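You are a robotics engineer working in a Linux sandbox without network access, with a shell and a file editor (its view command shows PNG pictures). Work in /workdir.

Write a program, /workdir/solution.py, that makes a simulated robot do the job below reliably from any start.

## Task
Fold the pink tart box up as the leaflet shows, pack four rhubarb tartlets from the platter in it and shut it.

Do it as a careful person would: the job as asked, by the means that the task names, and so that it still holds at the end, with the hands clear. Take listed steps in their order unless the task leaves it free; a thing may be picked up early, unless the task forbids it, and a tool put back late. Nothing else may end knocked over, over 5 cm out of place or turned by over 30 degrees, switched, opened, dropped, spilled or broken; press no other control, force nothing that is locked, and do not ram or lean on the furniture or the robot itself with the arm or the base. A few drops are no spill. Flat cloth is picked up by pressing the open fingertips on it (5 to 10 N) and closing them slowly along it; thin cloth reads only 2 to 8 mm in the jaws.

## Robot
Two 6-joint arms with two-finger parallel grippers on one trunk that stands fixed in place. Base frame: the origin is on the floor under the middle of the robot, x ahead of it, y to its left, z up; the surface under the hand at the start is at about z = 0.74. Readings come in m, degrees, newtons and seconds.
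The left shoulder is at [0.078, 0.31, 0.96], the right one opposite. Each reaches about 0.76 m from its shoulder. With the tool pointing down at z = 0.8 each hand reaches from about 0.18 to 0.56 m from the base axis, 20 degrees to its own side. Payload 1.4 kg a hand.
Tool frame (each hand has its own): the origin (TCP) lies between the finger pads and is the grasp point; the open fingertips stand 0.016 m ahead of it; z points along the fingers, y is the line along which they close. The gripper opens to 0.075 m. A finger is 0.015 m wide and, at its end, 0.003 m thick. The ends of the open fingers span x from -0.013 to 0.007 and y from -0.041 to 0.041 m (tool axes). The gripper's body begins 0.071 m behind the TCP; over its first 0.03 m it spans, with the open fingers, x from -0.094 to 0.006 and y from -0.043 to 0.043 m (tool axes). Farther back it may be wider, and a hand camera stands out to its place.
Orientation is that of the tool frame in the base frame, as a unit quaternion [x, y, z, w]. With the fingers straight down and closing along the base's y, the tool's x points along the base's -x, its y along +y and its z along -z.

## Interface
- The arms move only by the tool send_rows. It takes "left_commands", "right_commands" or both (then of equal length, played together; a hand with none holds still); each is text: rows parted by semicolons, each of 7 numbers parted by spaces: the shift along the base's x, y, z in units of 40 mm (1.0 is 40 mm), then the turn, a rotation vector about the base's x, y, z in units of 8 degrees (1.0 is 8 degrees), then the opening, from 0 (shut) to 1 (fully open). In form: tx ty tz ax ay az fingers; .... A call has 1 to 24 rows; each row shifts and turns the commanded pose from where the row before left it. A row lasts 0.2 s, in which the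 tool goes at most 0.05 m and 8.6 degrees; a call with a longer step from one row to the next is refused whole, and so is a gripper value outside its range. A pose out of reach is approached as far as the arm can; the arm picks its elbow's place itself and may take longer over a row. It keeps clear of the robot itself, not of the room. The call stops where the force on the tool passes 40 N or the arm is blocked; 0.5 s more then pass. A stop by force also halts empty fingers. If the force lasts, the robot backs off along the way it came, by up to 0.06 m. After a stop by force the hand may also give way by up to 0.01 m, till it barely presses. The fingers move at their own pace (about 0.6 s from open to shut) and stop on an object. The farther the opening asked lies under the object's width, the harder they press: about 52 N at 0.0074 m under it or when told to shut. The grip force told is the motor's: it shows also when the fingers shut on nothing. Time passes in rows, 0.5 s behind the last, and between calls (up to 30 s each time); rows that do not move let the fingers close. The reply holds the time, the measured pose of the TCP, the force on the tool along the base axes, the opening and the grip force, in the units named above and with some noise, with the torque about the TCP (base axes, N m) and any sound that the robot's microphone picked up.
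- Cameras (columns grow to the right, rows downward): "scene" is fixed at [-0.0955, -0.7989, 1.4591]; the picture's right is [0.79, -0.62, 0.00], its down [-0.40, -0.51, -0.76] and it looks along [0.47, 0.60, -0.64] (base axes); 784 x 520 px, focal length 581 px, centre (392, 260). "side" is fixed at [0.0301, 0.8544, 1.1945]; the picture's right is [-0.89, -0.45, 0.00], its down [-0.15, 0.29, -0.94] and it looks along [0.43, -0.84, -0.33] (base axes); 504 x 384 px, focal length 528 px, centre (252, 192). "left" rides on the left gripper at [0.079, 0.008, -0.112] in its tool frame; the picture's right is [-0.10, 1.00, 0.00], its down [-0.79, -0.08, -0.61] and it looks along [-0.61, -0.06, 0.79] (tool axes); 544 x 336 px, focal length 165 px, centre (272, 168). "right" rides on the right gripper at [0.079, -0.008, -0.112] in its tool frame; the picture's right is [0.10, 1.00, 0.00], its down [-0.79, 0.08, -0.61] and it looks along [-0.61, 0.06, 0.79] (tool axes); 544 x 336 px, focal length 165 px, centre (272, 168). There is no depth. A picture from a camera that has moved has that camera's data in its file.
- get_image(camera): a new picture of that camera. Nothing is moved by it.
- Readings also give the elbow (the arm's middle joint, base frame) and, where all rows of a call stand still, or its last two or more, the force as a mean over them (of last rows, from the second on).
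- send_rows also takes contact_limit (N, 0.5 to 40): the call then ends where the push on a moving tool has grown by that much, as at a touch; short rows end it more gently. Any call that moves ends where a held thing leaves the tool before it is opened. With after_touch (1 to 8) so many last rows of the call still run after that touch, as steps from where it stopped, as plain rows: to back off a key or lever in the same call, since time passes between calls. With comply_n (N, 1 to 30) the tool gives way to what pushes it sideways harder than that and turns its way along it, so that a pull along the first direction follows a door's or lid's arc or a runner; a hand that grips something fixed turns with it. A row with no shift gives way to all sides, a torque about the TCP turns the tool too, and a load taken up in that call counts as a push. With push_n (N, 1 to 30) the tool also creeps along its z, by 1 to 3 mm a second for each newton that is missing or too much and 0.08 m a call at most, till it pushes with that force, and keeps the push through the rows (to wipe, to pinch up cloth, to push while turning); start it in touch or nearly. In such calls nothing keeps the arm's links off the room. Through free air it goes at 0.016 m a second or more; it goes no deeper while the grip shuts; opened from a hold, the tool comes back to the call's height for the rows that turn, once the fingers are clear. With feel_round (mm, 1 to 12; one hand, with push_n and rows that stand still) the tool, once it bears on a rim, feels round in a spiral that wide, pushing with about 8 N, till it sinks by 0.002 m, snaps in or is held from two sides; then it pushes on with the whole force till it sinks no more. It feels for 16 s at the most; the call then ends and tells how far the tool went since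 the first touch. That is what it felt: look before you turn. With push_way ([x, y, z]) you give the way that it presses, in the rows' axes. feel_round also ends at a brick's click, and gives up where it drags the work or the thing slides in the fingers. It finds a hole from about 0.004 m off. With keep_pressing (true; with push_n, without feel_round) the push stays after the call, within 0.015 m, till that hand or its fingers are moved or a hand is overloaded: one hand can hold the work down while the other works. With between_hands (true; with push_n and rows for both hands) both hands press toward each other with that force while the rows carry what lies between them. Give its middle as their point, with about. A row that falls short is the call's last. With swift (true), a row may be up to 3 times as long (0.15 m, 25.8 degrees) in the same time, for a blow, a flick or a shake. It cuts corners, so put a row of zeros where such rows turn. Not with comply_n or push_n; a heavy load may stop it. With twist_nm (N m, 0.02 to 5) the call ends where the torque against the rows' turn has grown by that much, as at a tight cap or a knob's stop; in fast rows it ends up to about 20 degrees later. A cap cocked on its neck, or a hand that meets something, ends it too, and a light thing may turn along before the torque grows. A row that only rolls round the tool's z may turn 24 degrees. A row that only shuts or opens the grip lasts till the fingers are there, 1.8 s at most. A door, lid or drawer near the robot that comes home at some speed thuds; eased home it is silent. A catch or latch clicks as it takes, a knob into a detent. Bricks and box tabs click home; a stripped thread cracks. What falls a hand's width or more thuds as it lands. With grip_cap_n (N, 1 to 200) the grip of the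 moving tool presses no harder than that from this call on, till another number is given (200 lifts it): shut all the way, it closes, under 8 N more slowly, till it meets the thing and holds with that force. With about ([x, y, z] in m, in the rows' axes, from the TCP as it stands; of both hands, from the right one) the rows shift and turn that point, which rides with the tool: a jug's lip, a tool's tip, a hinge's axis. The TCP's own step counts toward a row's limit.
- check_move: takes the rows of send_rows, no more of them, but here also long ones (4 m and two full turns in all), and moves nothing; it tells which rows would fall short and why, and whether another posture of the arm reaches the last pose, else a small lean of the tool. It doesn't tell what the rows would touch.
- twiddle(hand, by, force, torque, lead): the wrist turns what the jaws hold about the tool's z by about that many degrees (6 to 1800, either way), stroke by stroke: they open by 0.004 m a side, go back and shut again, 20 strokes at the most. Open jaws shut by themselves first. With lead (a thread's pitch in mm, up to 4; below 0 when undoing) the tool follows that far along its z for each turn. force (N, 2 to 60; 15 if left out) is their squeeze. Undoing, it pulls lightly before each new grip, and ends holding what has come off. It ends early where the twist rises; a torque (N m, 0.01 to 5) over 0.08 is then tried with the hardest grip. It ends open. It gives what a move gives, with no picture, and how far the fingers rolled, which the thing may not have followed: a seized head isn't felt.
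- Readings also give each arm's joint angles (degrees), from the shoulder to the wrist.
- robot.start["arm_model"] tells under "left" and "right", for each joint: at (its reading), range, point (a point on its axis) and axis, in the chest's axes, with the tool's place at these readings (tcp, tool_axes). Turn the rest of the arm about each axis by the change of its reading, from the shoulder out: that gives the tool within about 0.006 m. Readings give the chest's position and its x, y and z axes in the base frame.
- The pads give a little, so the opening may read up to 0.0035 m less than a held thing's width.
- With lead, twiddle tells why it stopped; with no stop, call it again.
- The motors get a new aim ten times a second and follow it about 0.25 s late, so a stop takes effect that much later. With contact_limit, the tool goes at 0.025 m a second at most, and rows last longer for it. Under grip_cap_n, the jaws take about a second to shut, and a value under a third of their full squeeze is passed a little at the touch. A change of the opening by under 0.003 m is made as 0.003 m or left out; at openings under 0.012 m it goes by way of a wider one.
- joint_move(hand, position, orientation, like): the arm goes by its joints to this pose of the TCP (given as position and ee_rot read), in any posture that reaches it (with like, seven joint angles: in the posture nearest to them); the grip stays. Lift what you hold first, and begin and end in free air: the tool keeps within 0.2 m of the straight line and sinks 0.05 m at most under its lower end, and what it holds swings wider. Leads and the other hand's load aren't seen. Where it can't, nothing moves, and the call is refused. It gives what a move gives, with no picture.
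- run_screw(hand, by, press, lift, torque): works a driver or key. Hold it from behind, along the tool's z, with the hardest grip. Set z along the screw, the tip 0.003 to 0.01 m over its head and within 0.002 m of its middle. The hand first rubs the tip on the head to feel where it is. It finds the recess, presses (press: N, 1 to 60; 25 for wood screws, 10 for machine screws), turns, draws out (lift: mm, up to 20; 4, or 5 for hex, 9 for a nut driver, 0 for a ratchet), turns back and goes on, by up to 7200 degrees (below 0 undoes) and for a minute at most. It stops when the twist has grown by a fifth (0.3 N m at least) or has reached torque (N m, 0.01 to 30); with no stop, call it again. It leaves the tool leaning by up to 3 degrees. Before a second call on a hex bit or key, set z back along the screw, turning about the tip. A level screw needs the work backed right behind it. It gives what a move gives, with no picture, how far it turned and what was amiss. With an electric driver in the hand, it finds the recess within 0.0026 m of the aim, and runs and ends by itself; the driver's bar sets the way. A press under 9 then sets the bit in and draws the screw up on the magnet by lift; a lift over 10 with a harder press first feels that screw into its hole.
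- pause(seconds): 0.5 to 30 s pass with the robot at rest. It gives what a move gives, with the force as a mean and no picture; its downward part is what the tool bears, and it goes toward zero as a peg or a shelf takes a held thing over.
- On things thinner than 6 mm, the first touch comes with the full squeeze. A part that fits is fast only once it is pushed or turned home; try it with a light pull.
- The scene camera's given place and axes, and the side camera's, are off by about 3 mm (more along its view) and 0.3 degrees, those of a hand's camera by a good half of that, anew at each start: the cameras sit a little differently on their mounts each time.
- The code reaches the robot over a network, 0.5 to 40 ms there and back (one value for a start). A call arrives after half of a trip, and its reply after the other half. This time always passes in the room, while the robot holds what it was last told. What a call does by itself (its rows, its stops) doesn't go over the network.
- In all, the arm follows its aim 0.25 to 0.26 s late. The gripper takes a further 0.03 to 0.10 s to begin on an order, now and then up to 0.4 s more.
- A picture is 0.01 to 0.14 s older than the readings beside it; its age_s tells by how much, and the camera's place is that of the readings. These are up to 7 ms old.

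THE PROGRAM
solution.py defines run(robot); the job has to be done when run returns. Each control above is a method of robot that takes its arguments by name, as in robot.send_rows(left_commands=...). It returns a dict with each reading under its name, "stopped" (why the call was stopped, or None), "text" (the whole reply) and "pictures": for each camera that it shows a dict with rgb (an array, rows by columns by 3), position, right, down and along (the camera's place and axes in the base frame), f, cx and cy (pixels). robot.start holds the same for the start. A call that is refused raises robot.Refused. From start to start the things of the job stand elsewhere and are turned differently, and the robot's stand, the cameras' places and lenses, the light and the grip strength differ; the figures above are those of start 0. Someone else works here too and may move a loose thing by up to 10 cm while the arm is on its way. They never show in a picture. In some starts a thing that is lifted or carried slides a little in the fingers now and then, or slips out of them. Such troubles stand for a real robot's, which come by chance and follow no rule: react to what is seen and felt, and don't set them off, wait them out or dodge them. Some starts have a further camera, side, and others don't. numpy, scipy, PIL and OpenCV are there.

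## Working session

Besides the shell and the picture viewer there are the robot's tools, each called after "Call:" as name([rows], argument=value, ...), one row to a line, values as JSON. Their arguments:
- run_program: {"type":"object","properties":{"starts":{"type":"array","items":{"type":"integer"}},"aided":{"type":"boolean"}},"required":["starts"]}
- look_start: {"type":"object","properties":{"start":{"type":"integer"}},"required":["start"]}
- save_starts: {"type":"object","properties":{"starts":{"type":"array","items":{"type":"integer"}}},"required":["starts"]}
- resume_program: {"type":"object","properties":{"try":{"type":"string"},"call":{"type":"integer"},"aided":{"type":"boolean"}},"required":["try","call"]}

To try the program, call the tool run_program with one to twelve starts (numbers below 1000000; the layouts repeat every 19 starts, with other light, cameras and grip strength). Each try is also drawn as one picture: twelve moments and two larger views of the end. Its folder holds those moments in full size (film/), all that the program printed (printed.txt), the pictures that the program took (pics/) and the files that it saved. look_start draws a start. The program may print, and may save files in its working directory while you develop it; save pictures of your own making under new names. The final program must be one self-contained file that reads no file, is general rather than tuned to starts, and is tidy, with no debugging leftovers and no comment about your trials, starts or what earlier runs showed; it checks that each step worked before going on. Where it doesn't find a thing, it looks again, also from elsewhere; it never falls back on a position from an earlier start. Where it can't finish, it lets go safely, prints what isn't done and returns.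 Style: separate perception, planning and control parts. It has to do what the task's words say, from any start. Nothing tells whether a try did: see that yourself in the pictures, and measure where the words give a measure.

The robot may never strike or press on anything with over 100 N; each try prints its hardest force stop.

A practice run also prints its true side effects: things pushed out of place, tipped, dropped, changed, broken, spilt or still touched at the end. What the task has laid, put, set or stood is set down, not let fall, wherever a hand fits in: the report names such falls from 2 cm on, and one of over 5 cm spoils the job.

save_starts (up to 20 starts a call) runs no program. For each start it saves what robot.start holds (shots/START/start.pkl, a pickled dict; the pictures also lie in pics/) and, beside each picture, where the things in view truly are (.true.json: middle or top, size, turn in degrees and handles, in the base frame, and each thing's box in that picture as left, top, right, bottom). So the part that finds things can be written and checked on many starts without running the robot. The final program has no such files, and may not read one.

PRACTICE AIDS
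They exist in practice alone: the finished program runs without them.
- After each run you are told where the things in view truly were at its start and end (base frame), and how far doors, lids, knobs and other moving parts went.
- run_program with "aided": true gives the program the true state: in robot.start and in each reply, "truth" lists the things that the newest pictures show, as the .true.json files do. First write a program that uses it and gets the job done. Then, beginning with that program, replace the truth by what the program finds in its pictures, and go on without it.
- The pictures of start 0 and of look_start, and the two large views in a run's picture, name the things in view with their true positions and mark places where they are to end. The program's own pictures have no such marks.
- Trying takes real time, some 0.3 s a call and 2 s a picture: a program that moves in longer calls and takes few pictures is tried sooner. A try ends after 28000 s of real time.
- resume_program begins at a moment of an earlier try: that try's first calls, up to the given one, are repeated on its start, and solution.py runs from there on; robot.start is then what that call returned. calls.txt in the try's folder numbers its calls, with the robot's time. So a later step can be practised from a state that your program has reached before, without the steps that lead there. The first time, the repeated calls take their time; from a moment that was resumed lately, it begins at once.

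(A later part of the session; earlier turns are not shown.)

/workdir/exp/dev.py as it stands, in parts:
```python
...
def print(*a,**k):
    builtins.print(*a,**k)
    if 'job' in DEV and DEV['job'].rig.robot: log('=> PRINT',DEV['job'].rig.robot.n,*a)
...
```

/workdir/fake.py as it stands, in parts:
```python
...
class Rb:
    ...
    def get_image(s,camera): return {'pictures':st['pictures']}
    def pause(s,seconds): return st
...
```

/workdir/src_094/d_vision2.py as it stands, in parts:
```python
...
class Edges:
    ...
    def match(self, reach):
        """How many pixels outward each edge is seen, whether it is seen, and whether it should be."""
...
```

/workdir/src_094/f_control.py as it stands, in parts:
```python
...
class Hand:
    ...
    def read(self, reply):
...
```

```bash
cd /workdir; cat exp/dev.py; cat src/f_control.py
```

```text
import pickle, time, os
np.set_printoptions(precision=4,suppress=True,linewidth=200)
TN={'right side':'near','left side':'far','front wall':'front','wall top':'top','inner wall':'inner','back wall':'back','lid':'lid','lid flap':'flap',
    'right front ear':'near front ear','right back ear':'near back ear','left front ear':'far front ear','left back ear':'far back ear','right lid wing':'near wing','left lid wing':'far wing'}
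SH={'near':'N','far':'F','front':'fr','top':'top','inner':'in','back':'bk','lid':'lid','flap':'flap','near front ear':'NF','near back ear':'NB','far front ear':'FF','far back ear':'FB','near wing':'NW','far wing':'FW'}
def truth_of(r):
    ang={}; box=None
    for t in r.get('truth') or []:
        if t['name'][14:] in TN and 'now' in t: ang[TN[t['name'][14:]]]=t['now']
        if t['name']=='pink tart box': box=[*t['centre'],(t['yaw']%360)-180,t['tilt']]
    return box,ang
def short(ang): return ' '.join(f'{SH[k]}={ang[k]:.0f}' for k in SH if k in ang and abs(ang[k])>0.6)
class Spy:
    def __init__(s,robot,n=0): s._r=robot; s.start=robot.start; s.Refused=robot.Refused; s.n=n; s.last=robot.start; s.t=0
    def __getattr__(s,k):
        f=getattr(s._r,k)
        def g(**kw):
            s.n+=1; r=f(**kw); s.last=r; s.t=r.get('time_s',s.t)
            for t in r.get('truth') or []:
                if t['name'] in('platter','rhubarb tartlet'):
                    old=DEV.setdefault(t['name'],[]); c=np.array(t['centre'])
                    if all(length(c-o)>.012 for o in old) and c[2]<.775: old.append(c); log('   T',s.n,t['name'][:4],I(c*1e3),'tilt',t.get('tilt'))
            for kk,v in r.items():
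                if not kk.startswith(('left_','right_','chest','left joints','right joints')) and kk not in('text','time_s','truth','pictures','taken','stops so far') and not kk.startswith('stopped in') and v and (DEV.get(kk)!=v or not kk.startswith('hardest')) and not DEV.update({kk:v}): log('   !',s.n,kk[:30],str(v).replace('stopped in ','')[:200])
            return r
        return g
def checkpoint(rig,name,extra=None):
    r=rig.robot; rig.robot=None; rep=rig.reply; rig.reply=None
    pickle.dump((r.n,flat((rig,extra),{})),open(name+'.ck','wb')); rig.robot=r; rig.reply=rep
    log('=> CK',name,r.n,round(r.t))
def flat(o,seen):
    if isinstance(o,dict): return {k:flat(v,seen) for k,v in o.items()}
    if type(o) in (list,tuple): return type(o)(flat(v,seen) for v in o)
    if hasattr(o,'__dict__') and type(o).__name__ in globals():
        if id(o) in seen: return {'__ref':id(o)}
        seen[id(o)]=1
        return {'__cls':type(o).__name__,'__id':id(o),'d':flat(o.__dict__,seen)}
    return o
def unflat(o,seen):
    if isinstance(o,dict):
        if '__ref' in o: return seen[o['__ref']]
        if '__cls' in o:
            x=object.__new__(globals()[o['__cls']]); seen[o['__id']]=x; x.__dict__.update(unflat(o['d'],seen)); return x
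        return {k:unflat(v,seen) for k,v in o.items()}
    if type(o) in (list,tuple): return type(o)(unflat(v,seen) for v in o)
    return o
def restore(robot,path):
    n,f=pickle.load(open(path,'rb')); rig,extra=unflat(f,{})
    if robot: rig.robot=Spy(robot,n); rig.reply=robot.start; rig.heard=''
    return rig,extra
_picture=Rig.picture
def snap(rig,name,data=None):
    p=_picture(rig,name); p.widths={s:h.width for s,h in rig.hands.items()}
    if data is None:
        r=rig.robot.last; p.file=f'p{rig.robot.n:04d}_{name}.pk'; p.truth=truth_of(r); DEV['pics'].append(p); del DEV['pics'][:-4]
        pickle.dump((name,r['pictures'][name],p.joints,p.widths,p.truth,flat(rig.tracker,{})),open(p.file,'wb'))
    return p
Rig.picture=snap
_look=Eyes.look; _fit=Eyes.fit
def _fit2(eyes,ps):
    q=_fit(eyes,ps); DEV['fits'].append(q); return q
Eyes.fit=_fit2
def errors(tr,ps):
    b=None; a={}
    for p in ps: b=p.truth[0] or b; a.update(p.truth[1])
    e=np.zeros(3) if not b else np.r_[(np.array(b[:2])-tr['place'][:2])*1e3,b[3]-np.degrees(tr['place'][2])]
    return b,a,e,{k:tr.angles[k]-v for k,v in a.items()}
def _look2(eyes,*names):
    rig=eyes.rig; tr=rig.tracker; DEV['pics']=[]; DEV['fits']=[]
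    try: _look(eyes,*names)
    finally:
        b,a,e,d=errors(tr,DEV['pics'])
        log(rig.robot.n,'LOOK',''.join(n[:2] for n in names),I(np.array(DEV['fits'])*100),'e'+I(e),' '.join(f'{SH[k]}{a[k]:.0f}{v:+.0f}' for k,v in d.items() if abs(v)>3.5), '' if b else short(tr.angles))
        if DEV.get('fix'):
            for k,v in d.items():
                if abs(v)>DEV['fix']: tr.expect_crease(k,a[k],1); log('   FIXED',k)
Eyes.look=_look2
def begin_job(robot):
    DEV['job']=Job(Spy(robot)); return DEV['job']
DEV={'seen':{},'shown':{},'pics':[],'fits':[]}
def log(*a):
    with open('trace.txt','a') as f: builtins.print(*a,file=f)
I=lambda v:','.join(str(round(x)) for x in v)
def changes(rig,key,tol=1.5):
    b,a=truth_of(rig.robot.last); old=DEV[key]; ch={k:v for k,v in a.items() if abs(v-old.get(k,0))>tol}; old.update(ch)
    db='' if not b else I(np.r_[apply(inverse(rig.tracker.box),np.array(b[:3]))[:2]*1e3,b[3]-np.degrees(rig.tracker['place'][2])])+(f' tilt{b[4]}' if b[4]>1 else '')
    return ' '.join([f'b{db}']+[f'{SH[k]}={v:.0f}' for k,v in ch.items()])
import sys
def _traced(name):
    f=getattr(Rig,name)
    def g(rig,h,*a,**k):
        r=f(rig,h,*a,**k); fr=sys._getframe(1)
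        if not isinstance(fr.f_locals.get('self'),Rig):
            B=inverse(rig.tracker.box); T=B@h.pose
            log(rig.robot.n,fr.f_code.co_name[:9],h.side[0],I(apply(T,(-.0035,0,TIP))*1e3),'d'+I((apply(T,TIPS)-apply(B@h.target,TIPS))*1e3),f"w{h.width*1e3:.1f} F{I(rig.reply[h.side+'_ft_force'])} g{rig.reply[h.side+'_grasp_force']:.0f}",changes(rig,'seen'),'FAIL' if r is False and name!='insist' else '')
            if fr.f_code.co_name in DEV.get('film',()): snap(rig,DEV.get('cam') or h.side)
        return r
    setattr(Rig,name,g)
for _n in ('glide','follow','grip','send','settle','insist','anchor'): _traced(_n)
def _told(cls,name):
    f=getattr(cls,name)
    def g(m,*a,**k):
        s=next((x for x in a if isinstance(x,Stroke)),None)
        tag=name+(f" {getattr(s,'name',s.kind)} {s.side[0]}{s.cost:.1f}" if s else '')
        if name in DEV.get('ck',()): DEV['job'].args=a; ck(DEV['job'],name+str(m.rig.robot.n))
        log('==',m.rig.robot.n,tag,I(m.tracker['place']*(1e3,1e3,57.3)))
        try: return f(m,*a,**k)
        finally:
            if name!='hold': log('=>',m.rig.robot.n,tag,changes(m.rig,'shown',2.5))
    setattr(cls,name,g)
for _n in ('move_box','hold'): _told(Moves,_n)
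for _n in ('raise_panel','crease','flatten','fold_ear','lift_front','roll_in','lift_back','raise_back','shut_lid','tuck'): _told(Folds,_n)
_told(Packing,'pack')
def _staged(name):
    f=getattr(Job,name)
    def g(job,*a):
        f(job,*a)
        if not a: ck(job,name)
    setattr(Job,name,g)
STAGES=['survey','fold_sides','fold_ears','fold_front','fold_lid','fold_back','pack','shut']
for _n in STAGES: _staged(_n)
import builtins
def print(*a,**k):
    builtins.print(*a,**k)
    if 'job' in DEV and DEV['job'].rig.robot: log('=> PRINT',DEV['job'].rig.robot.n,*a)
def finish(job,first='survey',last='shut'):
    try:
        for n in STAGES[STAGES.index(first):STAGES.index(last)+1]: getattr(job,n)()
        print('DONE',last)
    except Unfinished as e: print('UNFINISHED',e)
    if last=='shut': job.leave()
def ck(job,name):
    job.planner.random=None; checkpoint(job.rig,name,job); job.planner.random=np.random.default_rng(0)
def back(robot,path):
    rig,job=restore(robot,'/workdir/runs/'+path+'.ck'); job.planner.random=np.random.default_rng(0); DEV['job']=job; return job
# =====================================================================================
# Control
# =====================================================================================

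ROW_TIME = 0.2
WRIST_DELAY = np.array([0, 0, 0, 0.1, 0.1, 0.1])


class Hand:
    """One arm: its readings, its aim, and how far friction keeps each joint from its aim."""

    def __init__(self, side, tracker, reply):
        self.side, self.tracker, self.model = side, tracker, tracker.arms[side]
        self.motors, self.direction = None, np.zeros(6)
        self.read(reply)
        self.aim = self.motors.copy()
        self.lead = np.zeros(6)
        self.friction = np.radians([[0.27, 1.45, 0.95, 1.0, 0.95, 0.8]] * 2)
        self.opening = self.width
        self.goal = self.q
        self.holding = None
        self.adrift = False
        self.extra = np.zeros(6)

    def read(self, reply):
        side = self.side
        motors = np.radians(reply[f"{side}_joint angles"])[Arm.JOINTS]
        tool, jac = self.model.jacobian(motors)
        rest = np.array(reply[f"{side}_position"]) - tool[:3, 3]
        motors += jac[:3].T @ np.linalg.solve(jac[:3] @ jac[:3].T + 0.04 * np.eye(3), rest)
        if self.motors is not None:
            change = motors - self.motors
            change[np.abs(change) < np.radians(0.12)] = 0
            self.direction = np.clip(self.direction + change / np.radians(0.2), -1, 1)
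            self.tracker.arm_moved(side, change)
        self.motors = motors
        self.width = reply[f"{side}_gripper_width"]
        self.squeeze = reply[f"{side}_grasp_force"]

    @property
    def arm(self):
        return self.tracker.arm(self.side)

    @property
    def q(self):
        return self.motors + self.tracker.joint_error(self.side, self.motors, self.direction)

    @property
    def pose(self):
        return self.arm.forward(self.q)

    @property
    def target(self):
        return self.arm.forward(self.goal)

    def lag(self, tool):
        """How far the fingertips are from those of a tool pose."""
        return length(apply(self.pose, TIPS) - apply(tool, TIPS))

    def aims(self, path, pushes=None, at=TIPS):
        """Motor aims that make the arm follow true joint angles and push with given forces."""
        result, before = [], self.goal
        for k, q in enumerate(path):
            change, before = q - before, q
            moving = np.abs(change) > np.radians(0.04)
            self.lead = np.where(moving, np.sign(change), self.lead)
            push = np.zeros(3) if pushes is None else pushes[k]
            lead, load = self.lead * (length(push) < 8), self.arm.strain(q, push, at)
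            drag = np.where(lead > 0, self.friction[0], self.friction[1]) * lead
            ahead = (path[k + 1] - q) / ROW_TIME * WRIST_DELAY if k + 1 < len(path) else 0
            result.append(q - self.tracker.joint_error(self.side, q, lead) + drag + load + ahead)
        self.goal = path[-1]
        return result

    def learn_friction(self):
        """After a free move, the distance of each joint from its aim is its friction."""
        lag = (self.aim - self.motors) * self.lead
        for j in np.flatnonzero(self.lead * self.direction > 0.5):
            row = 0 if self.lead[j] > 0 else 1
            self.friction[row, j] += 0.4 * (np.clip(lag[j], -0.003, 0.045) - self.friction[row, j])

    def rows(self, aims, openings):
        rows = []
        for aim, opening in zip(aims, openings):
            step = difference(self.model.forward(self.aim), self.model.forward(aim))
            values = [*step[:3] / 0.04, *np.degrees(step[3:]) / 8, min(1, opening / FULL_OPEN)]
            rows.append(" ".join(f"{v:.5f}" for v in values))
            self.aim, self.opening = aim, opening
        return ";".join(rows)


class Rig:
    """Both arms and the cameras."""

    def __init__(self, robot):
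        self.robot = robot
        start = robot.start
        chest = pose(np.array(start["chest axes"]).T, np.round(start["chest position"], 3))
        self.tracker = Tracker({s: Arm(start["arm_model"][s], chest) for s in SIDES})
        self.hands = {side: Hand(side, self.tracker, start) for side in SIDES}
        self.reply, self.heard = start, ""

    def take(self, reply):
        self.reply = reply
        self.heard += reply.get("heard") or ""
        for hand in self.hands.values():
            hand.read(reply)

    def picture(self, name):
        data = self.robot.get_image(camera=name)["pictures"][name]
        joints = {side: (hand.motors.copy(), hand.direction.copy()) for side, hand in self.hands.items()}
        return self.masked(Picture(name, data, joints))

    def masked(self, picture):
        """Mark the robot, as it stands now, in a picture."""
        centres, radii = map(np.concatenate, zip(*(h.arm.balls(h.q, h.width) for h in self.hands.values())))
        picture.hide(centres, radii + 0.003, self.tracker.camera(picture)[0])
        return picture

    def send(self, hand, aims, opening=None, tries=3, **options):
        """Send motor aims, one a row; long steps are split. False if the arm was stopped."""
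        openings = np.broadcast_to(hand.opening if opening is None else opening, len(aims))
        steps, start, before = [], hand.aim, hand.aim
        for aim, width in zip(aims, openings):
            aim = np.clip(aim, hand.model.low + 0.005, hand.model.high - 0.005)
            step = difference(hand.model.forward(before), hand.model.forward(aim))
            count = 1 + int(max(np.linalg.norm(step[:3]) / 0.048, np.linalg.norm(step[3:]) / 0.145))
            steps += [(before + (aim - before) * (i + 1) / count, width) for i in range(count)]
            before = aim
        for first in range(0, len(steps), 24):
            rows = hand.rows(*zip(*steps[first:first + 24]))
            self.take(self.robot.send_rows(**{f"{hand.side}_commands": rows}, **options))
            stop, short = self.reply["stopped"], re.search(r"row (\d+):[^;]*; short by ([\d.]+) m", self.reply["text"])
            if short and not stop:
                reached = first + int(short[1]) - (float(short[2]) > 0.005)
                hand.aim, hand.goal, hand.adrift = steps[reached - 1][0] if reached else start, hand.q, True
                return False
            if stop:
                hand.aim, hand.goal = hand.motors.copy(), hand.q
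                other = self.other(hand)
                hand.adrift = other.adrift = True
                kept, other.aim = other.aim, other.motors.copy()
                if other.holding and tries:
                    self.send(other, [kept], tries=0)
                row = re.search(r"row (\d+)", stop)
                if row and tries > 1 and "force" not in stop:
                    left = steps[first + int(row[1]) - ("held thing" in stop):]
                    return bool(left) and self.send(hand, *zip(*left), tries - 1, **options)
                return False
        return True

    def anchor(self, hand):
        """After a stop or a row that fell short the commanded pose is not known; a joint move sets it anew."""
        tool = hand.model.forward(hand.motors)
        hand.aim, hand.adrift = hand.motors.copy(), False
        self.take(self.robot.joint_move(
            hand=hand.side, position=tool[:3, 3].tolist(),
            orientation=Rotation.from_matrix(tool[:3, :3]).as_quat().tolist(),
            like=np.insert(np.degrees(hand.motors), 2, 0).tolist()))
        hand.goal = hand.q

    def follow(self, hand, path, opening=None, pushes=None, rest=0, firmly=False, at=TIPS, **options):
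        """Go through true postures, one a row, and stay for `rest` rows. False if the arm was stopped."""
        if not firmly:
            hand.extra = np.zeros(6)
        aims = [aim + hand.extra for aim in hand.aims(path, pushes, at)]
        openings = list(np.broadcast_to(hand.opening if opening is None else opening, len(aims)))
        done = self.send(hand, aims + aims[-1:] * rest, openings + openings[-1:] * rest, **options)
        hand.goal = path[-1] if done else hand.q
        return done

    def settle(self, hand, goal, tolerance=0.0018, tries=4):
        """Work the fingertips in free air up to a pose; the sticky big joints move least."""
        for _ in range(tries):
            hand.learn_friction()
            tool, jac = hand.arm.jacobian(hand.q)
            error = apply(goal, TIP * Z) - apply(tool, TIP * Z)
            if np.linalg.norm(error) < tolerance:
                break
            hand.goal = hand.q
            if np.linalg.norm(error) > 0.007:
                target = hand.arm.solve(goal)[0]
            else:
                ease = np.array([0.3, 0, 0.6, 1, 1, 0])
                step = ease * (jac[:3].T @ np.linalg.solve(
                    jac[:3] * ease @ jac[:3].T + 3e-4 * np.eye(3), error))
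                target = hand.q + step * (np.abs(step) > np.radians(0.08))
            self.nudge(hand, target - hand.q)
        hand.goal = hand.q

    def nudge(self, hand, change):
        """Turn some joints a little, by aiming just beyond their friction."""
        lead = np.where(change != 0, np.sign(change), hand.lead)
        fresh = hand.motors + change + np.where(lead > 0, *hand.friction) * lead
        self.send(hand, [np.where(change != 0, fresh, hand.aim)] * 2)
        hand.lead = lead

    def glide(self, hand, tools, opening=None, push=None, step=0.01, degrees=6.0, **options):
        """Straight lines through poses, with one opening and push for all or one for each."""
        tools = np.reshape(tools, (-1, 4, 4))
        pushes = np.broadcast_to(0.0 if push is None else push, (len(tools), 3))
        legs = [line(a, b, step, degrees) for a, b in zip([hand.target, *tools], tools)]
        before = [hand.target, *itertools.chain(*legs)][-2]
        last = difference(before, tools[-1])
        if length(last[:3]) + 0.18 * length(last[3:]) > 0.008:
            legs[-1][-1:] = [moved(before, share * last) for share in (0.55, 0.85, 1)]
        counts = [len(leg) for leg in legs]
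        path, margin = hand.arm.solve(np.concatenate(legs))
        if margin.min() < -12:
            raise Stuck(f"the {hand.side} hand does not reach")
        path = np.clip(path, hand.arm.low, hand.arm.high)
        if np.ndim(opening):
            before = [hand.opening, *opening]
            opening = np.concatenate([np.linspace(a, b, n + 1)[1:] * (b > 0)
                                      for a, b, n in zip(before, opening, counts)])
        return self.follow(hand, path, opening, np.repeat(pushes, counts, 0), **options)

    def insist(self, hand, tool, opening=None, push=None, most=14, tolerance=0.004, tries=2):
        """Reach a pose against a springy load by aiming beyond it, with `most` newtons."""
        for _ in range(tries):
            if not self.glide(hand, tool, opening, push, firmly=True):
                return False
            hand.extra = hand.extra + hand.goal - hand.q
            jacobian = hand.arm.jacobian(hand.q)[1]
            force = np.linalg.lstsq(jacobian[:3].T, hand.extra * Arm.STIFFNESS, rcond=None)[0]
            hand.extra *= min(1, most / (length(force) + 1e-9))
            if length(apply(hand.pose, TIP * Z) - apply(tool, TIP * Z)) < tolerance:
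                return True
        return False

    def relax(self, hand):
        """Aim at where the arm is, so that it pushes no more."""
        self.send(hand, [hand.motors] * 2)
        hand.goal = hand.q

    def grip(self, hand, opening, rows=2, **options):
        return self.send(hand, [hand.aim] * rows, opening, **options)

    def wait(self, seconds):
        self.take(self.robot.pause(seconds=seconds))

    def other(self, hand):
        return self.hands[SIDES[1 - SIDES.index(hand.side)]]
```

```bash
cd /workdir; ls runs/095_start67 | grep -E 'p05[3-9]'; cat > /tmp/m.py <<'E'
import pickle,sys,cv2,numpy as np
d=sys.argv[1]; ims=[]
for n in sys.argv[2:]:
    import glob
    f=glob.glob(f'runs/{d}/p{int(n):04d}_*.pk')[0]
    im=np.array(pickle.load(open(f,'rb'))[1]['rgb'],np.uint8)
    im=cv2.resize(im,(816,504),interpolation=cv2.INTER_CUBIC); cv2.putText(im,n,(5,25),0,.8,(255,0,0),2); ims.append(im)
if len(ims)%2: ims.append(ims[0]*0)
cv2.imwrite('v/m.png',np.vstack([np.hstack(ims[i:i+2]) for i in range(0,len(ims),2)])[:,:,::-1])
E
python3 /tmp/m.py 095_start67 546 554 557 592
```

```text
p0531_left.pk
p0533_left.pk
p0539_left.pk
p0542_left.pk
p0544_left.pk
p0546_left.pk
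p0554_left.pk
p0557_left.pk
p0562_left.pk
p0564_left.pk
p0571_left.pk
p0574_left.pk
p0576_left.pk
p0578_left.pk
p0583_left.pk
p0586_left.pk
p0591_right.pk
p0592_right.pk
p0594_left.pk
p0598_right.pk
```

View /workdir/v/m.png

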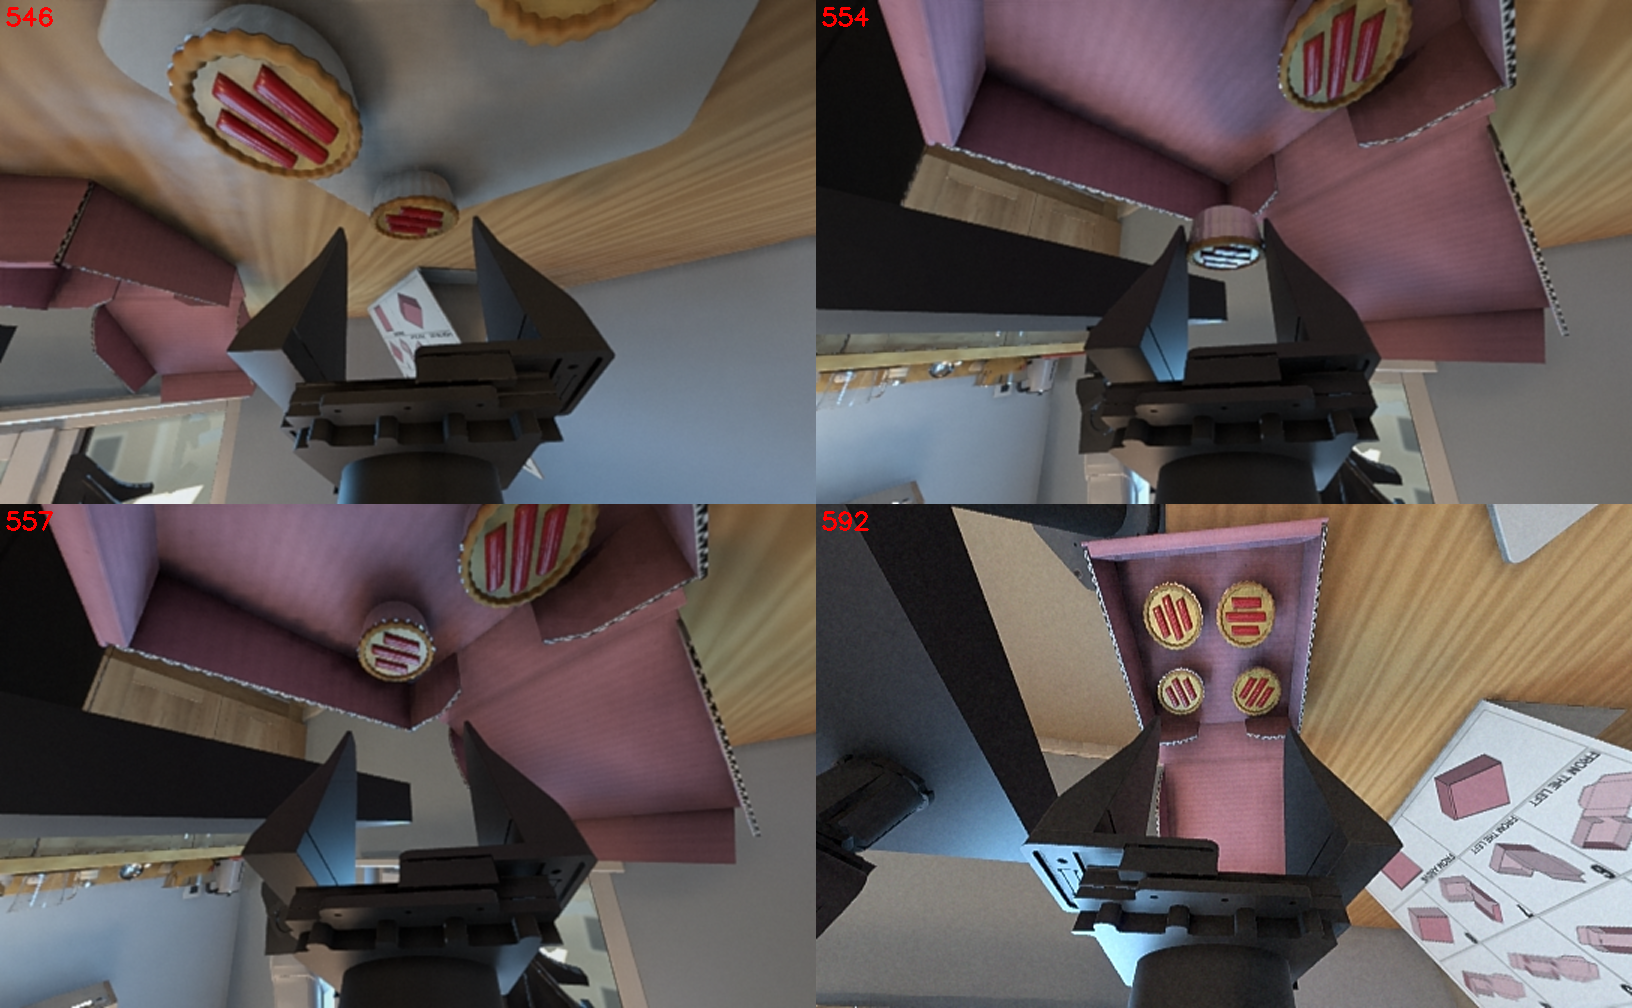

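```bash
cd /workdir; grep -n 'TART_' src/*.py | head -20; grep -n -A32 'def tart_step' src/e_plan2.py; grep -n -A22 'def picks' src/e_plan.py; grep -n -A22 'def transfer' src/e_plan.py; grep -h -B3 -A2 'held thing' runs/09[0-5]_*/trace.txt | grep -B2 -A2 'held thing' | grep -c pack; for f in runs/09[1-5]_*/trace.txt; do awk -v f=$f '/^== [0-9]+ pack/{p=1} /^=> [0-9]+ pack/{p=0} p&&/   !/{print f, $0}' $f; done | cut -c1-200; sed -n 530,538p runs/095_start67/calls.txt; sed -n 565,582p runs/095_start67/calls.txt
```

```text
src/d_vision4.py:1:TART_RADIUS, TART_HEIGHT, PLATTER = 0.0275, 0.023, 0.008
src/d_vision4.py:38:    pixels, shown = plan.pixels(picture, frame, base + TART_HEIGHT)
src/d_vision4.py:56:    pixels, shown = plan.pixels(picture, frame, spot[2] + TART_HEIGHT)
src/d_vision4.py:67:    beside = np.maximum(length(offsets[..., :2]) - TART_RADIUS, 0)
src/d_vision4.py:68:    return np.hypot(beside, np.maximum(offsets[..., 2] - TART_HEIGHT, 0)).min(-1, initial=1.0)
src/d_vision5.py:60:                (beside, height - PLATTER - TART_HEIGHT), (inside - self.SILL_DEPTH, self.SILL_HEIGHT - height)]
src/e_plan2.py:322:TART_GRIP, TART_OPENING, CARRY_HEIGHT = 0.0455, 0.065, 0.068
src/i_job.py:18:        rig.grip(hand, TART_GRIP, 4, grip_cap_n=3)
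src/i_job.py:21:            if hand.width < TART_GRIP + 0.001 and hand.squeeze < 1.5:
src/i_job.py:27:        rig.glide(hand, [hand.target] * 2 + [above], TART_OPENING, step=0.015)
src/i_job.py:228:            steps = [tart_step(self.angles, SPOTS[index], np.delete(SPOTS, index, 0), TART_OPENING,
325:def tart_step(angles, spot, others, opening, grasps):
326-    """Bring the pads to the rim of a tartlet on a spot (box frame), with some hands and leans."""
327-    strokes, frames = [], panel_frames(angles)
328-    for (side, lean), yaw in itertools.product(grasps, range(-180, 180, 15)):
329-        down = tool_at(leaning(yaw, lean), spot + 0.021 * Z, (-0.003, 0, 0.005))
330-        centres = gripper_centres(down, opening)
331-        room = np.minimum(box_distance(centres, frames, NAMES[1:]), tart_distance(centres, others))
332-        room = (room - GRIPPER[:, 3]).min()
333-        if room > 0.002:
334-            stroke = Stroke(side, lean / 100 - 60 * min(room, 0.008), kind="pick", yaw=yaw, lean=lean,
335-                            grasp=(side, max(lean, 0)))
336-            strokes.append(stroke.through([shifted(down, (CARRY_HEIGHT - spot[2]) * Z), down], opening))
337-    return Step(angles, strokes)
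338-
339-
340-def lookout_step(angles, spot, sides=SIDES):
341-    """Hold a hand's camera so that it sees a spot (box frame) past the fingers."""
342-    strokes = []
343-    for side, yaw, lean, distance in itertools.product(sides, range(-180, 180, 20), (0, 20, 40), (0.3, 0.4)):
344-        rotation = leaning(yaw, lean)
345-        tool = tool_at(rotation, spot - distance * leaning(yaw, lean + 15)[:, 2], camera_mount(side)[:3, 3])
346-        room = (box_distance(gripper_centres(tool, FULL_OPEN), panel_frames(angles)) - GRIPPER[:, 3]).min()
347-        if room > 0.05:
348-            strokes.append(Stroke(side, lean / 100 + 3 * distance).through([tool]))
349-    return Step(angles, strokes)
350-
351-
244:    def picks(self, spot, others):
245-        """The strokes that take up a tartlet; close by the robot the hand has to lean toward it."""
246-        for leans in (LEANS, [-12], [-24]):
247-            step = tart_step(self.tracker.angles, spot, others, FULL_OPEN, itertools.product(SIDES, leans))
248-            strokes = self.ranked(step.strokes, self.tracker.box, spare=0.1)
249-            if strokes:
250-                return strokes
251-        raise Stuck("no hand reaches the tartlet")
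252-
253-    def transfer(self, picks, step):
254-        """The best pair of strokes that takes a tartlet up and sets it down in the box, or None."""
255-        box = self.tracker.box
256-        for place in self.ranked(step.strokes, box, spare=0.1):
257-            same = [pick for pick in picks if pick.grasp == place.grasp]
258-            for pick in sorted(same, key=lambda pick: abs(pick.yaw - place.yaw))[:6]:
259-                way = Stroke(pick.side, kind="pick").through(line(pick.tools[0], place.tools[0], 0.05, 15))
260-                if self.rate(way, box[None])[0] > 0:
261-                    return pick, place
262-        return None
263-
264-    def route(self, side, start, end, width, beside):
265-        """Postures to go by, on a way that keeps clear of everything."""
266-        arm, to_box, frames = self.tracker.arm(side), inverse(self.tracker.box), panel_frames(self.tracker.angles)
253:    def transfer(self, picks, step):
254-        """The best pair of strokes that takes a tartlet up and sets it down in the box, or None."""
255-        box = self.tracker.box
256-        for place in self.ranked(step.strokes, box, spare=0.1):
257-            same = [pick for pick in picks if pick.grasp == place.grasp]
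258-            for pick in sorted(same, key=lambda pick: abs(pick.yaw - place.yaw))[:6]:
259-                way = Stroke(pick.side, kind="pick").through(line(pick.tools[0], place.tools[0], 0.05, 15))
260-                if self.rate(way, box[None])[0] > 0:
261-                    return pick, place
262-        return None
263-
264-    def route(self, side, start, end, width, beside):
265-        """Postures to go by, on a way that keeps clear of everything."""
266-        arm, to_box, frames = self.tracker.arm(side), inverse(self.tracker.box), panel_frames(self.tracker.angles)
267-
268-        def room(q):
269-            centres, radii = arm.balls(q, width)
270-            card = (box_distance(apply(to_box, centres), frames) - radii).min(-1)
271-            low = (centres[..., 2] - radii).min(-1) - TABLE
272-            return np.min([self.room(side, q, width, beside) + 0.015, card, low], 0)
273-
274-        def lack(q):
275-            """The most by which a path is short of its due room, which grows away from both ends."""
63
runs/091_start30/trace.txt    ! 498 stopped row 4 (left hand): the held thing left the tool; the commanded pose is now the measured one
runs/092_start39/trace.txt    ! 509 stopped row 1 (left hand): the held thing left the tool; the commanded pose is now the measured one
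runs/092_start40/trace.txt    ! 526 stopped row 1 (right hand): the held thing left the tool; the commanded pose is now the measured one
runs/092_start41/trace.txt    ! 534 stopped row 7 (left hand): the held thing left the tool; the commanded pose is now the measured one
runs/092_start41/trace.txt    ! 573 stopped row 1 (left hand): the held thing left the tool; the commanded pose is now the measured one
runs/092_start42/trace.txt    ! 536 stopped row 2 (left hand): the held thing left the tool; the commanded pose is now the measured one
runs/092_start47/trace.txt    ! 452 stopped row 4 (left hand): the held thing left the tool; the commanded pose is now the measured one
runs/093_start47/trace.txt    ! 448 stopped row 1 (left hand): the held thing left the tool; the commanded pose is now the measured one
runs/093_start56/trace.txt    ! 535 stopped row 1 (left hand): the held thing left the tool; the commanded pose is now the measured one
runs/093_start57/trace.txt    ! 469 stopped row 1 (left hand): the held thing left the tool; the commanded pose is now the measured one
runs/093_start58/trace.txt    ! 524 stopped row 8 (right hand): the held thing left the tool; the commanded pose is now the measured one
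runs/093_start67/trace.txt    ! 541 stopped row 4 (left hand): the held thing left the tool; the commanded pose is now the measured one
runs/093_start67/trace.txt    ! 542 stopped row 1 (left hand): the held thing left the tool; the commanded pose is now the measured one
runs/093_start69/trace.txt    ! 538 stopped row 1 (right hand): the held thing left the tool; the commanded pose is now the measured one
runs/095_start60/trace.txt    ! 438 stopped row 6 (left hand): the held thing left the tool; the commanded pose is now the measured one
runs/095_start67/trace.txt    ! 550 stopped row 4 (left hand): the held thing left the tool; the commanded pose is now the measured one
530 968.1 s send_rows
531 968.1 s get_image
532 969.5 s send_rows
533 969.5 s get_image
534 971.4 s send_rows
535 972.3 s send_rows
536 975.0 s send_rows
537 977.2 s send_rows
538 980.8 s send_rows
565 1024.1 s send_rows
566 1025.0 s send_rows
567 1026.0 s send_rows
568 1029.0 s send_rows
569 1030.7 s send_rows
570 1033.9 s send_rows
571 1033.9 s get_image
572 1036.8 s send_rows
573 1039.3 s send_rows
574 1039.3 s get_image
575 1042.0 s send_rows
576 1042.0 s get_image
577 1043.4 s send_rows
578 1043.4 s get_image
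579 1045.2 s send_rows
580 1048.0 s send_rows
581 1049.9 s send_rows
582 1053.0 s send_rows
```

```bash
cd /workdir; cp -r src src_095; cat > solution.py <<'E'
def show(r):
    print(r['time_s'], r['stopped'], r['left_position'], r['left_ee_rot'], r['left_ft_force'], r['left_gripper_width'], r['left_grasp_force'], r.get('heard'))
    for t in r.get('truth') or []:
        if 'tartlet' in t['name'] and abs(t['centre'][0]-.597)<.03 and abs(t['centre'][1]-.004)<.03: print('   ', t)
def run(robot):
    show(robot.start)
    show(robot.get_image(camera='left'))
    r = robot.send_rows(left_commands=';'.join(['0 0 0 0 0 0 %.5f' % (0.0455/0.075)]*1), grip_cap_n=3); show(r); print(r['text'][:600])
    show(robot.get_image(camera='left'))
    for i in range(3):
        r = robot.send_rows(left_commands=';'.join(['0 0 0 0 0 0 %.5f' % (0.0455/0.075)]*1), grip_cap_n=3); show(r)
    show(robot.get_image(camera='left'))
E
```

```text
(no output)
```

Call:
resume_program(try="095_start67", call=549, aided=true)

```text
start 67: the program crashed; ended at 996 s after 1 calls; force stops 1, the hardest at 40 N; side effects: none; picture: runs/096_start67/film.png
truly, at the start (base frame, m): pink tart box middle [0.483, -0.306, 0.741], turned 156.0 degrees; rhubarb tartlet middle [0.597, 0.004, 0.76], turned -177.0 degrees; pink tart box inside top [0.482, -0.307, 0.743], turned 156.0 degrees; rhubarb tartlet middle [0.65, 0.082, 0.76], turned -103.0 degrees; rhubarb tartlet middle [0.577, 0.132, 0.76], turned -140.0 degrees; rhubarb tartlet middle [0.524, 0.054, 0.76], turned 146.0 degrees; pink tart box right front ear middle [0.428, -0.153, 0.741], turned to -0.0 degrees (shut 90.0, open 0.0); pink tart box right side middle [0.381, -0.26, 0.741], turned to 0.0 degrees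 (shut 90.0, open 0.0); pink tart box right back ear middle [0.334, -0.367, 0.741], turned to 0.0 degrees (shut 90.0, open 0.0); pink tart box front wall middle [0.53, -0.199, 0.741], turned to -0.0 degrees (shut 90.0, open 0.0); pink tart box wall top middle [0.542, -0.173, 0.741], turned to -0.0 degrees (shut 90.0, open 0.0); platter middle [0.587, 0.068, 0.744], turned -34.0 degrees; pink tart box inner wall middle [0.553, -0.147, 0.741], turned to 0.0 degrees (shut 90.0, open 0.0); pink tart box back wall middle [0.436, -0.412, 0.741], turned to -0.0 degrees (shut 90.0, open 0.0); pink tart box right lid wing middle [0.296, -0.476, 0.741], turned to 0.0 degrees (shut 90.0, open 0.0); pink tart box left front ear middle [0.632, -0.243, 0.741], turned to -0.0 degrees (shut 90.0, open 0.0)
truly, at the end (base frame, m): pink tart box middle [0.352, -0.164, 0.741], turned -167.0 degrees; rhubarb tartlet middle [0.403, -0.197, 0.755], turned -109.0 degrees; pink tart box inside top [0.352, -0.165, 0.743], turned -167.0 degrees; rhubarb tartlet middle [0.524, 0.054, 0.76], turned 146.0 degrees; rhubarb tartlet middle [0.577, 0.132, 0.76], turned -140.0 degrees; rhubarb tartlet middle [0.597, 0.004, 0.76], turned -177.0 degrees; platter middle [0.587, 0.068, 0.744], turned -34.0 degrees; pink tart box right lid wing middle [0.315, -0.37, 0.84], turned to 91.4 degrees (shut 90.0, open 0.0); pink tart box lid flap middle [0.412, -0.427, 0.893], turned to 59.9 degrees (shut 90.0, open 0.0); pink tart box lid middle [0.397, -0.361, 0.822], turned to -0.6 degrees (shut 90.0, open 0.0); pink tart box left front ear middle [0.388, -0.065, 0.767], turned to 89.6 degrees (shut 90.0, open 0.0); pink tart box left side middle [0.436, -0.144, 0.767], turned to 89.0 degrees (shut 90.0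, open 0.0); pink tart box left lid wing middle [0.473, -0.334, 0.84], turned to 94.1 degrees (shut 90.0, open 0.0); pink tart box right back ear middle [0.314, -0.262, 0.767], turned to 91.2 degrees (shut 90.0, open 0.0); pink tart box front wall middle [0.331, -0.074, 0.767], turned to 89.4 degrees (shut 90.0, open 0.0); pink tart box inner wall middle [0.333, -0.081, 0.767], turned to 91.9 degrees (shut 90.0, open 0.0)
truly, parts that move: pink tart box right front ear turns from 90 (shut) to 0 (open) degrees: -0 at the start, -0.2 to 159 on the way, 89.6 at the end; pink tart box right side turns from 90 (shut) to 0 (open) degrees: 0 at the start, 0 to 134.3 on the way, 89 at the end; pink tart box right back ear turns from 90 (shut) to 0 (open) degrees: 0 at the start, -0.3 to 158.5 on the way, 91.2 at the end; pink tart box front wall turns from 90 (shut) to 0 (open) degrees: -0 at the start, -1.4 to 90.7 on the way, 89.4 at the end; pink tart box wall top turns from 90 (shut) to 0 (open) degrees: -0 at the start, -0.9 to 87.4 on the way, 87.3 at the end; pink tart box inner wall turns from 90 (shut) to 0 (open) degrees: 0 at the start, 0 to 137.1 on the way, 91.9 at the end; pink tart box back wall turns from 90 (shut) to 0 (open) degrees: -0 at the start, -1.8 to 36.5 on the way, 36.5 at the end; pink tart box right lid wing turns from 90 (shut) to 0 (open) degrees: 0 at the start, 0 to 158.2 on the way, 91.4 at the end
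996.3 None [0.5933, 0.0056, 0.7826] [0.48, 0.818, -0.158, 0.275] [5.3, -1.7, 0.8] 0.0749 0.1 None
    {'name': 'rhubarb tartlet', 'centre': [0.597, 0.004, 0.76], 'size': [0.055, 0.055, 0.024], 'yaw': -177.0, 'tilt': 0, 'foot_top_z': [0.748, 0.771]}
Traceback (most recent call last):
  File "solution.py", line 7, in run
    show(robot.get_image(camera='left'))
    ~~~~^^^^^^^^^^^^^^^^^^^^^^^^^^^^^^^^
  File "solution.py", line 2, in show
    print(r['time_s'], r['stopped'], r['left_position'], r['left_ee_rot'], r['left_ft_force'], r['left_gripper_width'], r['left_grasp_force'], r.get('heard'))
          ~^^^^^^^^^^
KeyError: 'time_s'
```

```bash
cd /workdir; cat > solution.py <<'E'
def show(r):
    if 'time_s' in r: print(r['time_s'], r['stopped'], r['left_position'], r['left_ft_force'], r['left_gripper_width'], r['left_grasp_force'], r.get('heard'))
    for t in r.get('truth') or []:
        if 'tartlet' in t['name'] and abs(t['centre'][0]-.597)<.03 and abs(t['centre'][1]-.004)<.03: print('   ', t['centre'], t['tilt'])
def run(robot):
    r = robot.send_rows(left_commands=';'.join(['0 0 0 0 0 0 %.5f' % (0.0455/0.075)]*1), grip_cap_n=3); show(r)
    for i in range(5):
        r = robot.send_rows(left_commands=';'.join(['0 0 0 0 0 0 %.5f' % (0.0455/0.075)]*1), grip_cap_n=3); show(r)
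    show(robot.get_image(camera='left'))
E
```

```text
(no output)
```

Call:
resume_program(try="095_start67", call=549, aided=true)

```text
start 67: the program ran to its end; ended at 1003 s after 7 calls; force stops 0; side effects: tartlet is still touched; picture: runs/097_start67/film.png
truly, at the start (base frame, m): pink tart box middle [0.483, -0.306, 0.741], turned 156.0 degrees; rhubarb tartlet middle [0.597, 0.004, 0.76], turned -177.0 degrees; pink tart box inside top [0.482, -0.307, 0.743], turned 156.0 degrees; rhubarb tartlet middle [0.65, 0.082, 0.76], turned -103.0 degrees; rhubarb tartlet middle [0.577, 0.132, 0.76], turned -140.0 degrees; rhubarb tartlet middle [0.524, 0.054, 0.76], turned 146.0 degrees; pink tart box right front ear middle [0.428, -0.153, 0.741], turned to -0.0 degrees (shut 90.0, open 0.0); pink tart box right side middle [0.381, -0.26, 0.741], turned to 0.0 degrees (shut 90.0, open 0.0); pink tart box right back ear middle [0.334, -0.367, 0.741], turned to 0.0 degrees (shut 90.0, open 0.0); pink tart box front wall middle [0.53, -0.199, 0.741], turned to -0.0 degrees (shut 90.0, open 0.0); pink tart box wall top middle [0.542, -0.173, 0.741], turned to -0.0 degrees (shut 90.0, open 0.0); platter middle [0.587, 0.068, 0.744], turned -34.0 degrees; pink tart box inner wall middle [0.553, -0.147, 0.741], turned to 0.0 degrees (shut 90.0, open 0.0); pink tart box back wall middle [0.436, -0.412, 0.741], turned to -0.0 degrees (shut 90.0, open 0.0); pink tart box right lid wing middle [0.296, -0.476, 0.741], turned to 0.0 degrees (shut 90.0, open 0.0); pink tart box left front ear middle [0.632, -0.243, 0.741], turned to -0.0 degrees (shut 90.0, open 0.0)
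truly, at the end (base frame, m): pink tart box middle [0.352, -0.164, 0.741], turned -167.0 degrees; rhubarb tartlet middle [0.403, -0.197, 0.755], turned -109.0 degrees; pink tart box inside top [0.352, -0.165, 0.743], turned -167.0 degrees; rhubarb tartlet middle [0.524, 0.054, 0.76], turned 146.0 degrees; rhubarb tartlet middle [0.577, 0.132, 0.76], turned -140.0 degrees; rhubarb tartlet middle [0.598, 0.004, 0.76], turned -178.0 degrees; platter middle [0.587, 0.068, 0.744], turned -34.0 degrees; pink tart box right lid wing middle [0.315, -0.37, 0.84], turned to 91.4 degrees (shut 90.0, open 0.0); pink tart box lid flap middle [0.412, -0.427, 0.893], turned to 59.9 degrees (shut 90.0, open 0.0); pink tart box lid middle [0.397, -0.361, 0.822], turned to -0.6 degrees (shut 90.0, open 0.0); pink tart box left front ear middle [0.388, -0.065, 0.767], turned to 89.6 degrees (shut 90.0, open 0.0); pink tart box left side middle [0.436, -0.144, 0.767], turned to 89.0 degrees (shut 90.0, open 0.0); pink tart box left lid wing middle [0.473, -0.334, 0.84], turned to 94.1 degrees (shut 90.0, open 0.0); pink tart box right back ear middle [0.314, -0.262, 0.767], turned to 91.2 degrees (shut 90.0, open 0.0); pink tart box front wall middle [0.331, -0.074, 0.767], turned to 89.4 degrees (shut 90.0, open 0.0); pink tart box inner wall middle [0.333, -0.081, 0.767], turned to 91.9 degrees (shut 90.0, open 0.0)
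truly, parts that move: pink tart box right front ear turns from 90 (shut) to 0 (open) degrees: -0 at the start, -0 to -0 on the way, -0 at the end; pink tart box right side turns from 90 (shut) to 0 (open) degrees: 0 at the start, 0 to 0 on the way, 0 at the end; pink tart box right back ear turns from 90 (shut) to 0 (open) degrees: 0 at the start, 0 to 91.2 on the way, 91.2 at the end; pink tart box front wall turns from 90 (shut) to 0 (open) degrees: -0 at the start, -0 to 89.4 on the way, 89.4 at the end; pink tart box wall top turns from 90 (shut) to 0 (open) degrees: -0 at the start, -0 to -0 on the way, -0 at the end; pink tart box inner wall turns from 90 (shut) to 0 (open) degrees: 0 at the start, 0 to 91.9 on the way, 91.9 at the end; pink tart box back wall turns from 90 (shut) to 0 (open) degrees: -0 at the start, -0 to 36.5 on the way, 36.5 at the end; pink tart box right lid wing turns from 90 (shut) to 0 (open) degrees: 0 at the start, 0 to 91.4 on the way, 91.4 at the end
998.4 None [0.5903, 0.0064, 0.7769] [0.6, -0.2, 0.2] 0.0497 4.1 None
    [0.598, 0.004, 0.76] 0
999.8 stopped in row 1 (left hand): the held thing left the tool; the commanded pose is now the measured one [0.5904, 0.006, 0.7772] [2.4, -1.5, -0.4] 0.045 5.7 None
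    [0.598, 0.004, 0.76] 0
1000.5 None [0.5906, 0.0069, 0.7763] [0.6, 0.6, -0.4] 0.0452 4.9 None
    [0.598, 0.004, 0.76] 0
1001.3 None [0.5905, 0.0069, 0.7763] [-0.1, 0.1, -0.7] 0.0452 5.4 None
    [0.598, 0.004, 0.76] 0
1002.0 None [0.5905, 0.0069, 0.7763] [1.0, 0.8, -0.7] 0.0452 5.5 None
    [0.598, 0.004, 0.76] 0
1002.8 None [0.5905, 0.0069, 0.7763] [-0.4, -0.4, -0.5] 0.0452 5.4 None
    [0.598, 0.004, 0.76] 0
    [0.598, 0.004, 0.76] 0
```

```bash
cd /workdir; cat > solution.py <<'E'
def show(r):
    if 'time_s' in r: print(r['time_s'], r['stopped'], r['left_position'], r['left_ft_force'], r['left_gripper_width'], r['left_grasp_force'], r.get('heard'))
def run(robot):
    r = robot.send_rows(left_commands=';'.join(['0 0 0 0 0 0 %.5f' % (0.0455/0.075)]*4), grip_cap_n=3); show(r)
    show(robot.pause(seconds=1))
    show(robot.get_image(camera='left'))
E
python3 - <<'E'
import glob,re
rows=[]
for f in sorted(glob.glob('runs/09[2-5]_*/trace.txt')):
    L=open(f).read().split('\n'); cur=None
    for l in L:
        if re.match(r'== \d+ pack',l): cur=[]
        elif re.match(r'=> \d+ pack',l):
            if cur: rows.append((f[5:18],cur))
            cur=None
        elif cur is not None:
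            m=re.match(r'\d+ pack . -?\d+,-?\d+,(-?\d+) .* w([\d.]+) F\S+ g(\d+)',l)
            if m and float(m[2])<60: cur.append(f'z{m[1]}/{m[2]}/{m[3]}')
            if 'held thing' in l: cur.append('!')
print(len(rows))
import collections
w=[float(next(x for x in c if x!='!').split('/')[1]) for _,c in rows if c!=['!']]
print(sorted(collections.Counter(round(x) for x in w).items()))
g=[int(next(x for x in c if x!='!').split('/')[2]) for _,c in rows if c!=['!']]
print(sorted(collections.Counter(g).items()))
for f,c in rows:
    if '!' in c or any(int(x.split('/')[2])>=5 for x in c): print(f,' '.join(c))
E
```

```text
133
[(45, 3), (46, 25), (47, 18), (48, 73), (49, 11), (50, 3)]
[(0, 1), (1, 3), (2, 38), (3, 53), (4, 9), (5, 11), (6, 11), (7, 4), (8, 3)]
092_start33/t z16/46.5/7 z75/46.2/4 z78/46.2/4 z11/46.2/4
092_start34/t z13/46.1/4 z73/46.1/5 z75/46.1/4 z10/46.1/5
092_start35/t z16/47.0/5 z77/46.7/4 z81/46.7/3 z14/46.7/4
092_start35/t z18/47.7/8 z79/46.7/3 z80/46.7/3 z12/46.7/3
092_start35/t z14/46.1/6 z78/45.8/4 z79/45.8/5 z11/45.8/4
092_start39/t z18/45.5/3 ! z77/45.5/4 z82/45.5/4 z16/45.5/4
092_start39/t z21/46.5/6 z66/45.8/3 z81/45.8/3 z11/46.0/4
092_start39/t z14/46.2/5 z70/45.8/3 z80/45.8/3 z8/45.8/3
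092_start40/t z19/45.5/5 ! z80/45.4/5 z80/45.4/5 z13/45.2/4
092_start40/t z18/47.2/5 z81/46.9/4 z82/46.9/4 z16/46.9/3
092_start41/t z17/46.0/5 z72/45.8/4 z76/45.8/4 z13/45.8/4
092_start41/t z26/46.8/4 ! z61/44.2/0
092_start41/t z14/45.8/6 ! z67/45.5/5 z74/45.5/4 z11/45.5/4
092_start42/t z14/46.5/6 z68/45.8/3 z82/45.8/3 z11/45.8/3
092_start42/t z14/46.0/6 ! z73/45.5/4 z76/45.5/3 z9/45.8/5
092_start43/t z17/48.2/8 z76/47.2/3 z77/47.2/4 z11/47.2/4
092_start43/t z16/47.8/7 z71/47.2/4 z77/47.2/4 z9/47.2/4
092_start44/t z22/47.7/8 z73/46.8/4 z81/46.8/3 z17/46.8/4
092_start46/t z16/46.0/5 z75/45.6/4 z78/45.6/4 z12/45.6/3
092_start47/t ! z14/45.2/6 z74/45.2/5 z79/45.2/5 z11/45.2/5
093_start47/t z17/45.2/7 ! z76/44.9/5 z79/44.9/5 z13/44.9/5
093_start47/t z16/46.6/6 z77/45.9/4 z80/45.9/4 z12/46.2/4
093_start56/t z17/46.4/6 z74/46.0/4 z81/46.0/4 z12/46.0/4
093_start56/t z16/47.7/7 z75/46.9/2 z80/46.9/3 z10/46.9/4
093_start56/t z14/45.5/5 ! z77/45.3/4 z80/45.3/5 z9/45.3/4
093_start57/t z18/45.6/6 ! z77/45.6/4 z81/45.6/5 z12/45.4/4
093_start58/t z18/46.2/5 z67/46.0/4 z82/46.0/3 z11/46.0/4
093_start58/t z17/48.6/2 z68/48.6/2 ! z80/46.2/0
093_start60/t z19/46.2/6 z70/46.0/3 z74/46.0/3 z14/46.0/3
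093_start60/t z16/46.2/5 z67/46.0/4 z72/46.0/4 z11/46.0/4
093_start67/t ! ! z10/45.8/1 z84/45.5/0
093_start69/t z15/45.6/5 ! z74/45.4/4 z78/45.4/5 z9/45.4/4
093_start74/t z16/46.4/6 z69/46.0/4 z76/46.0/4 z7/46.0/4
095_start213/ z18/47.3/5 z72/47.0/4 z78/47.0/4 z13/47.0/4
095_start60/t z17/49.1/2 ! z76/44.4/5 z75/44.4/5 z15/44.4/5
095_start67/t ! z13/45.8/2 z67/45.8/2 z80/45.8/2 z7/45.8/1
```

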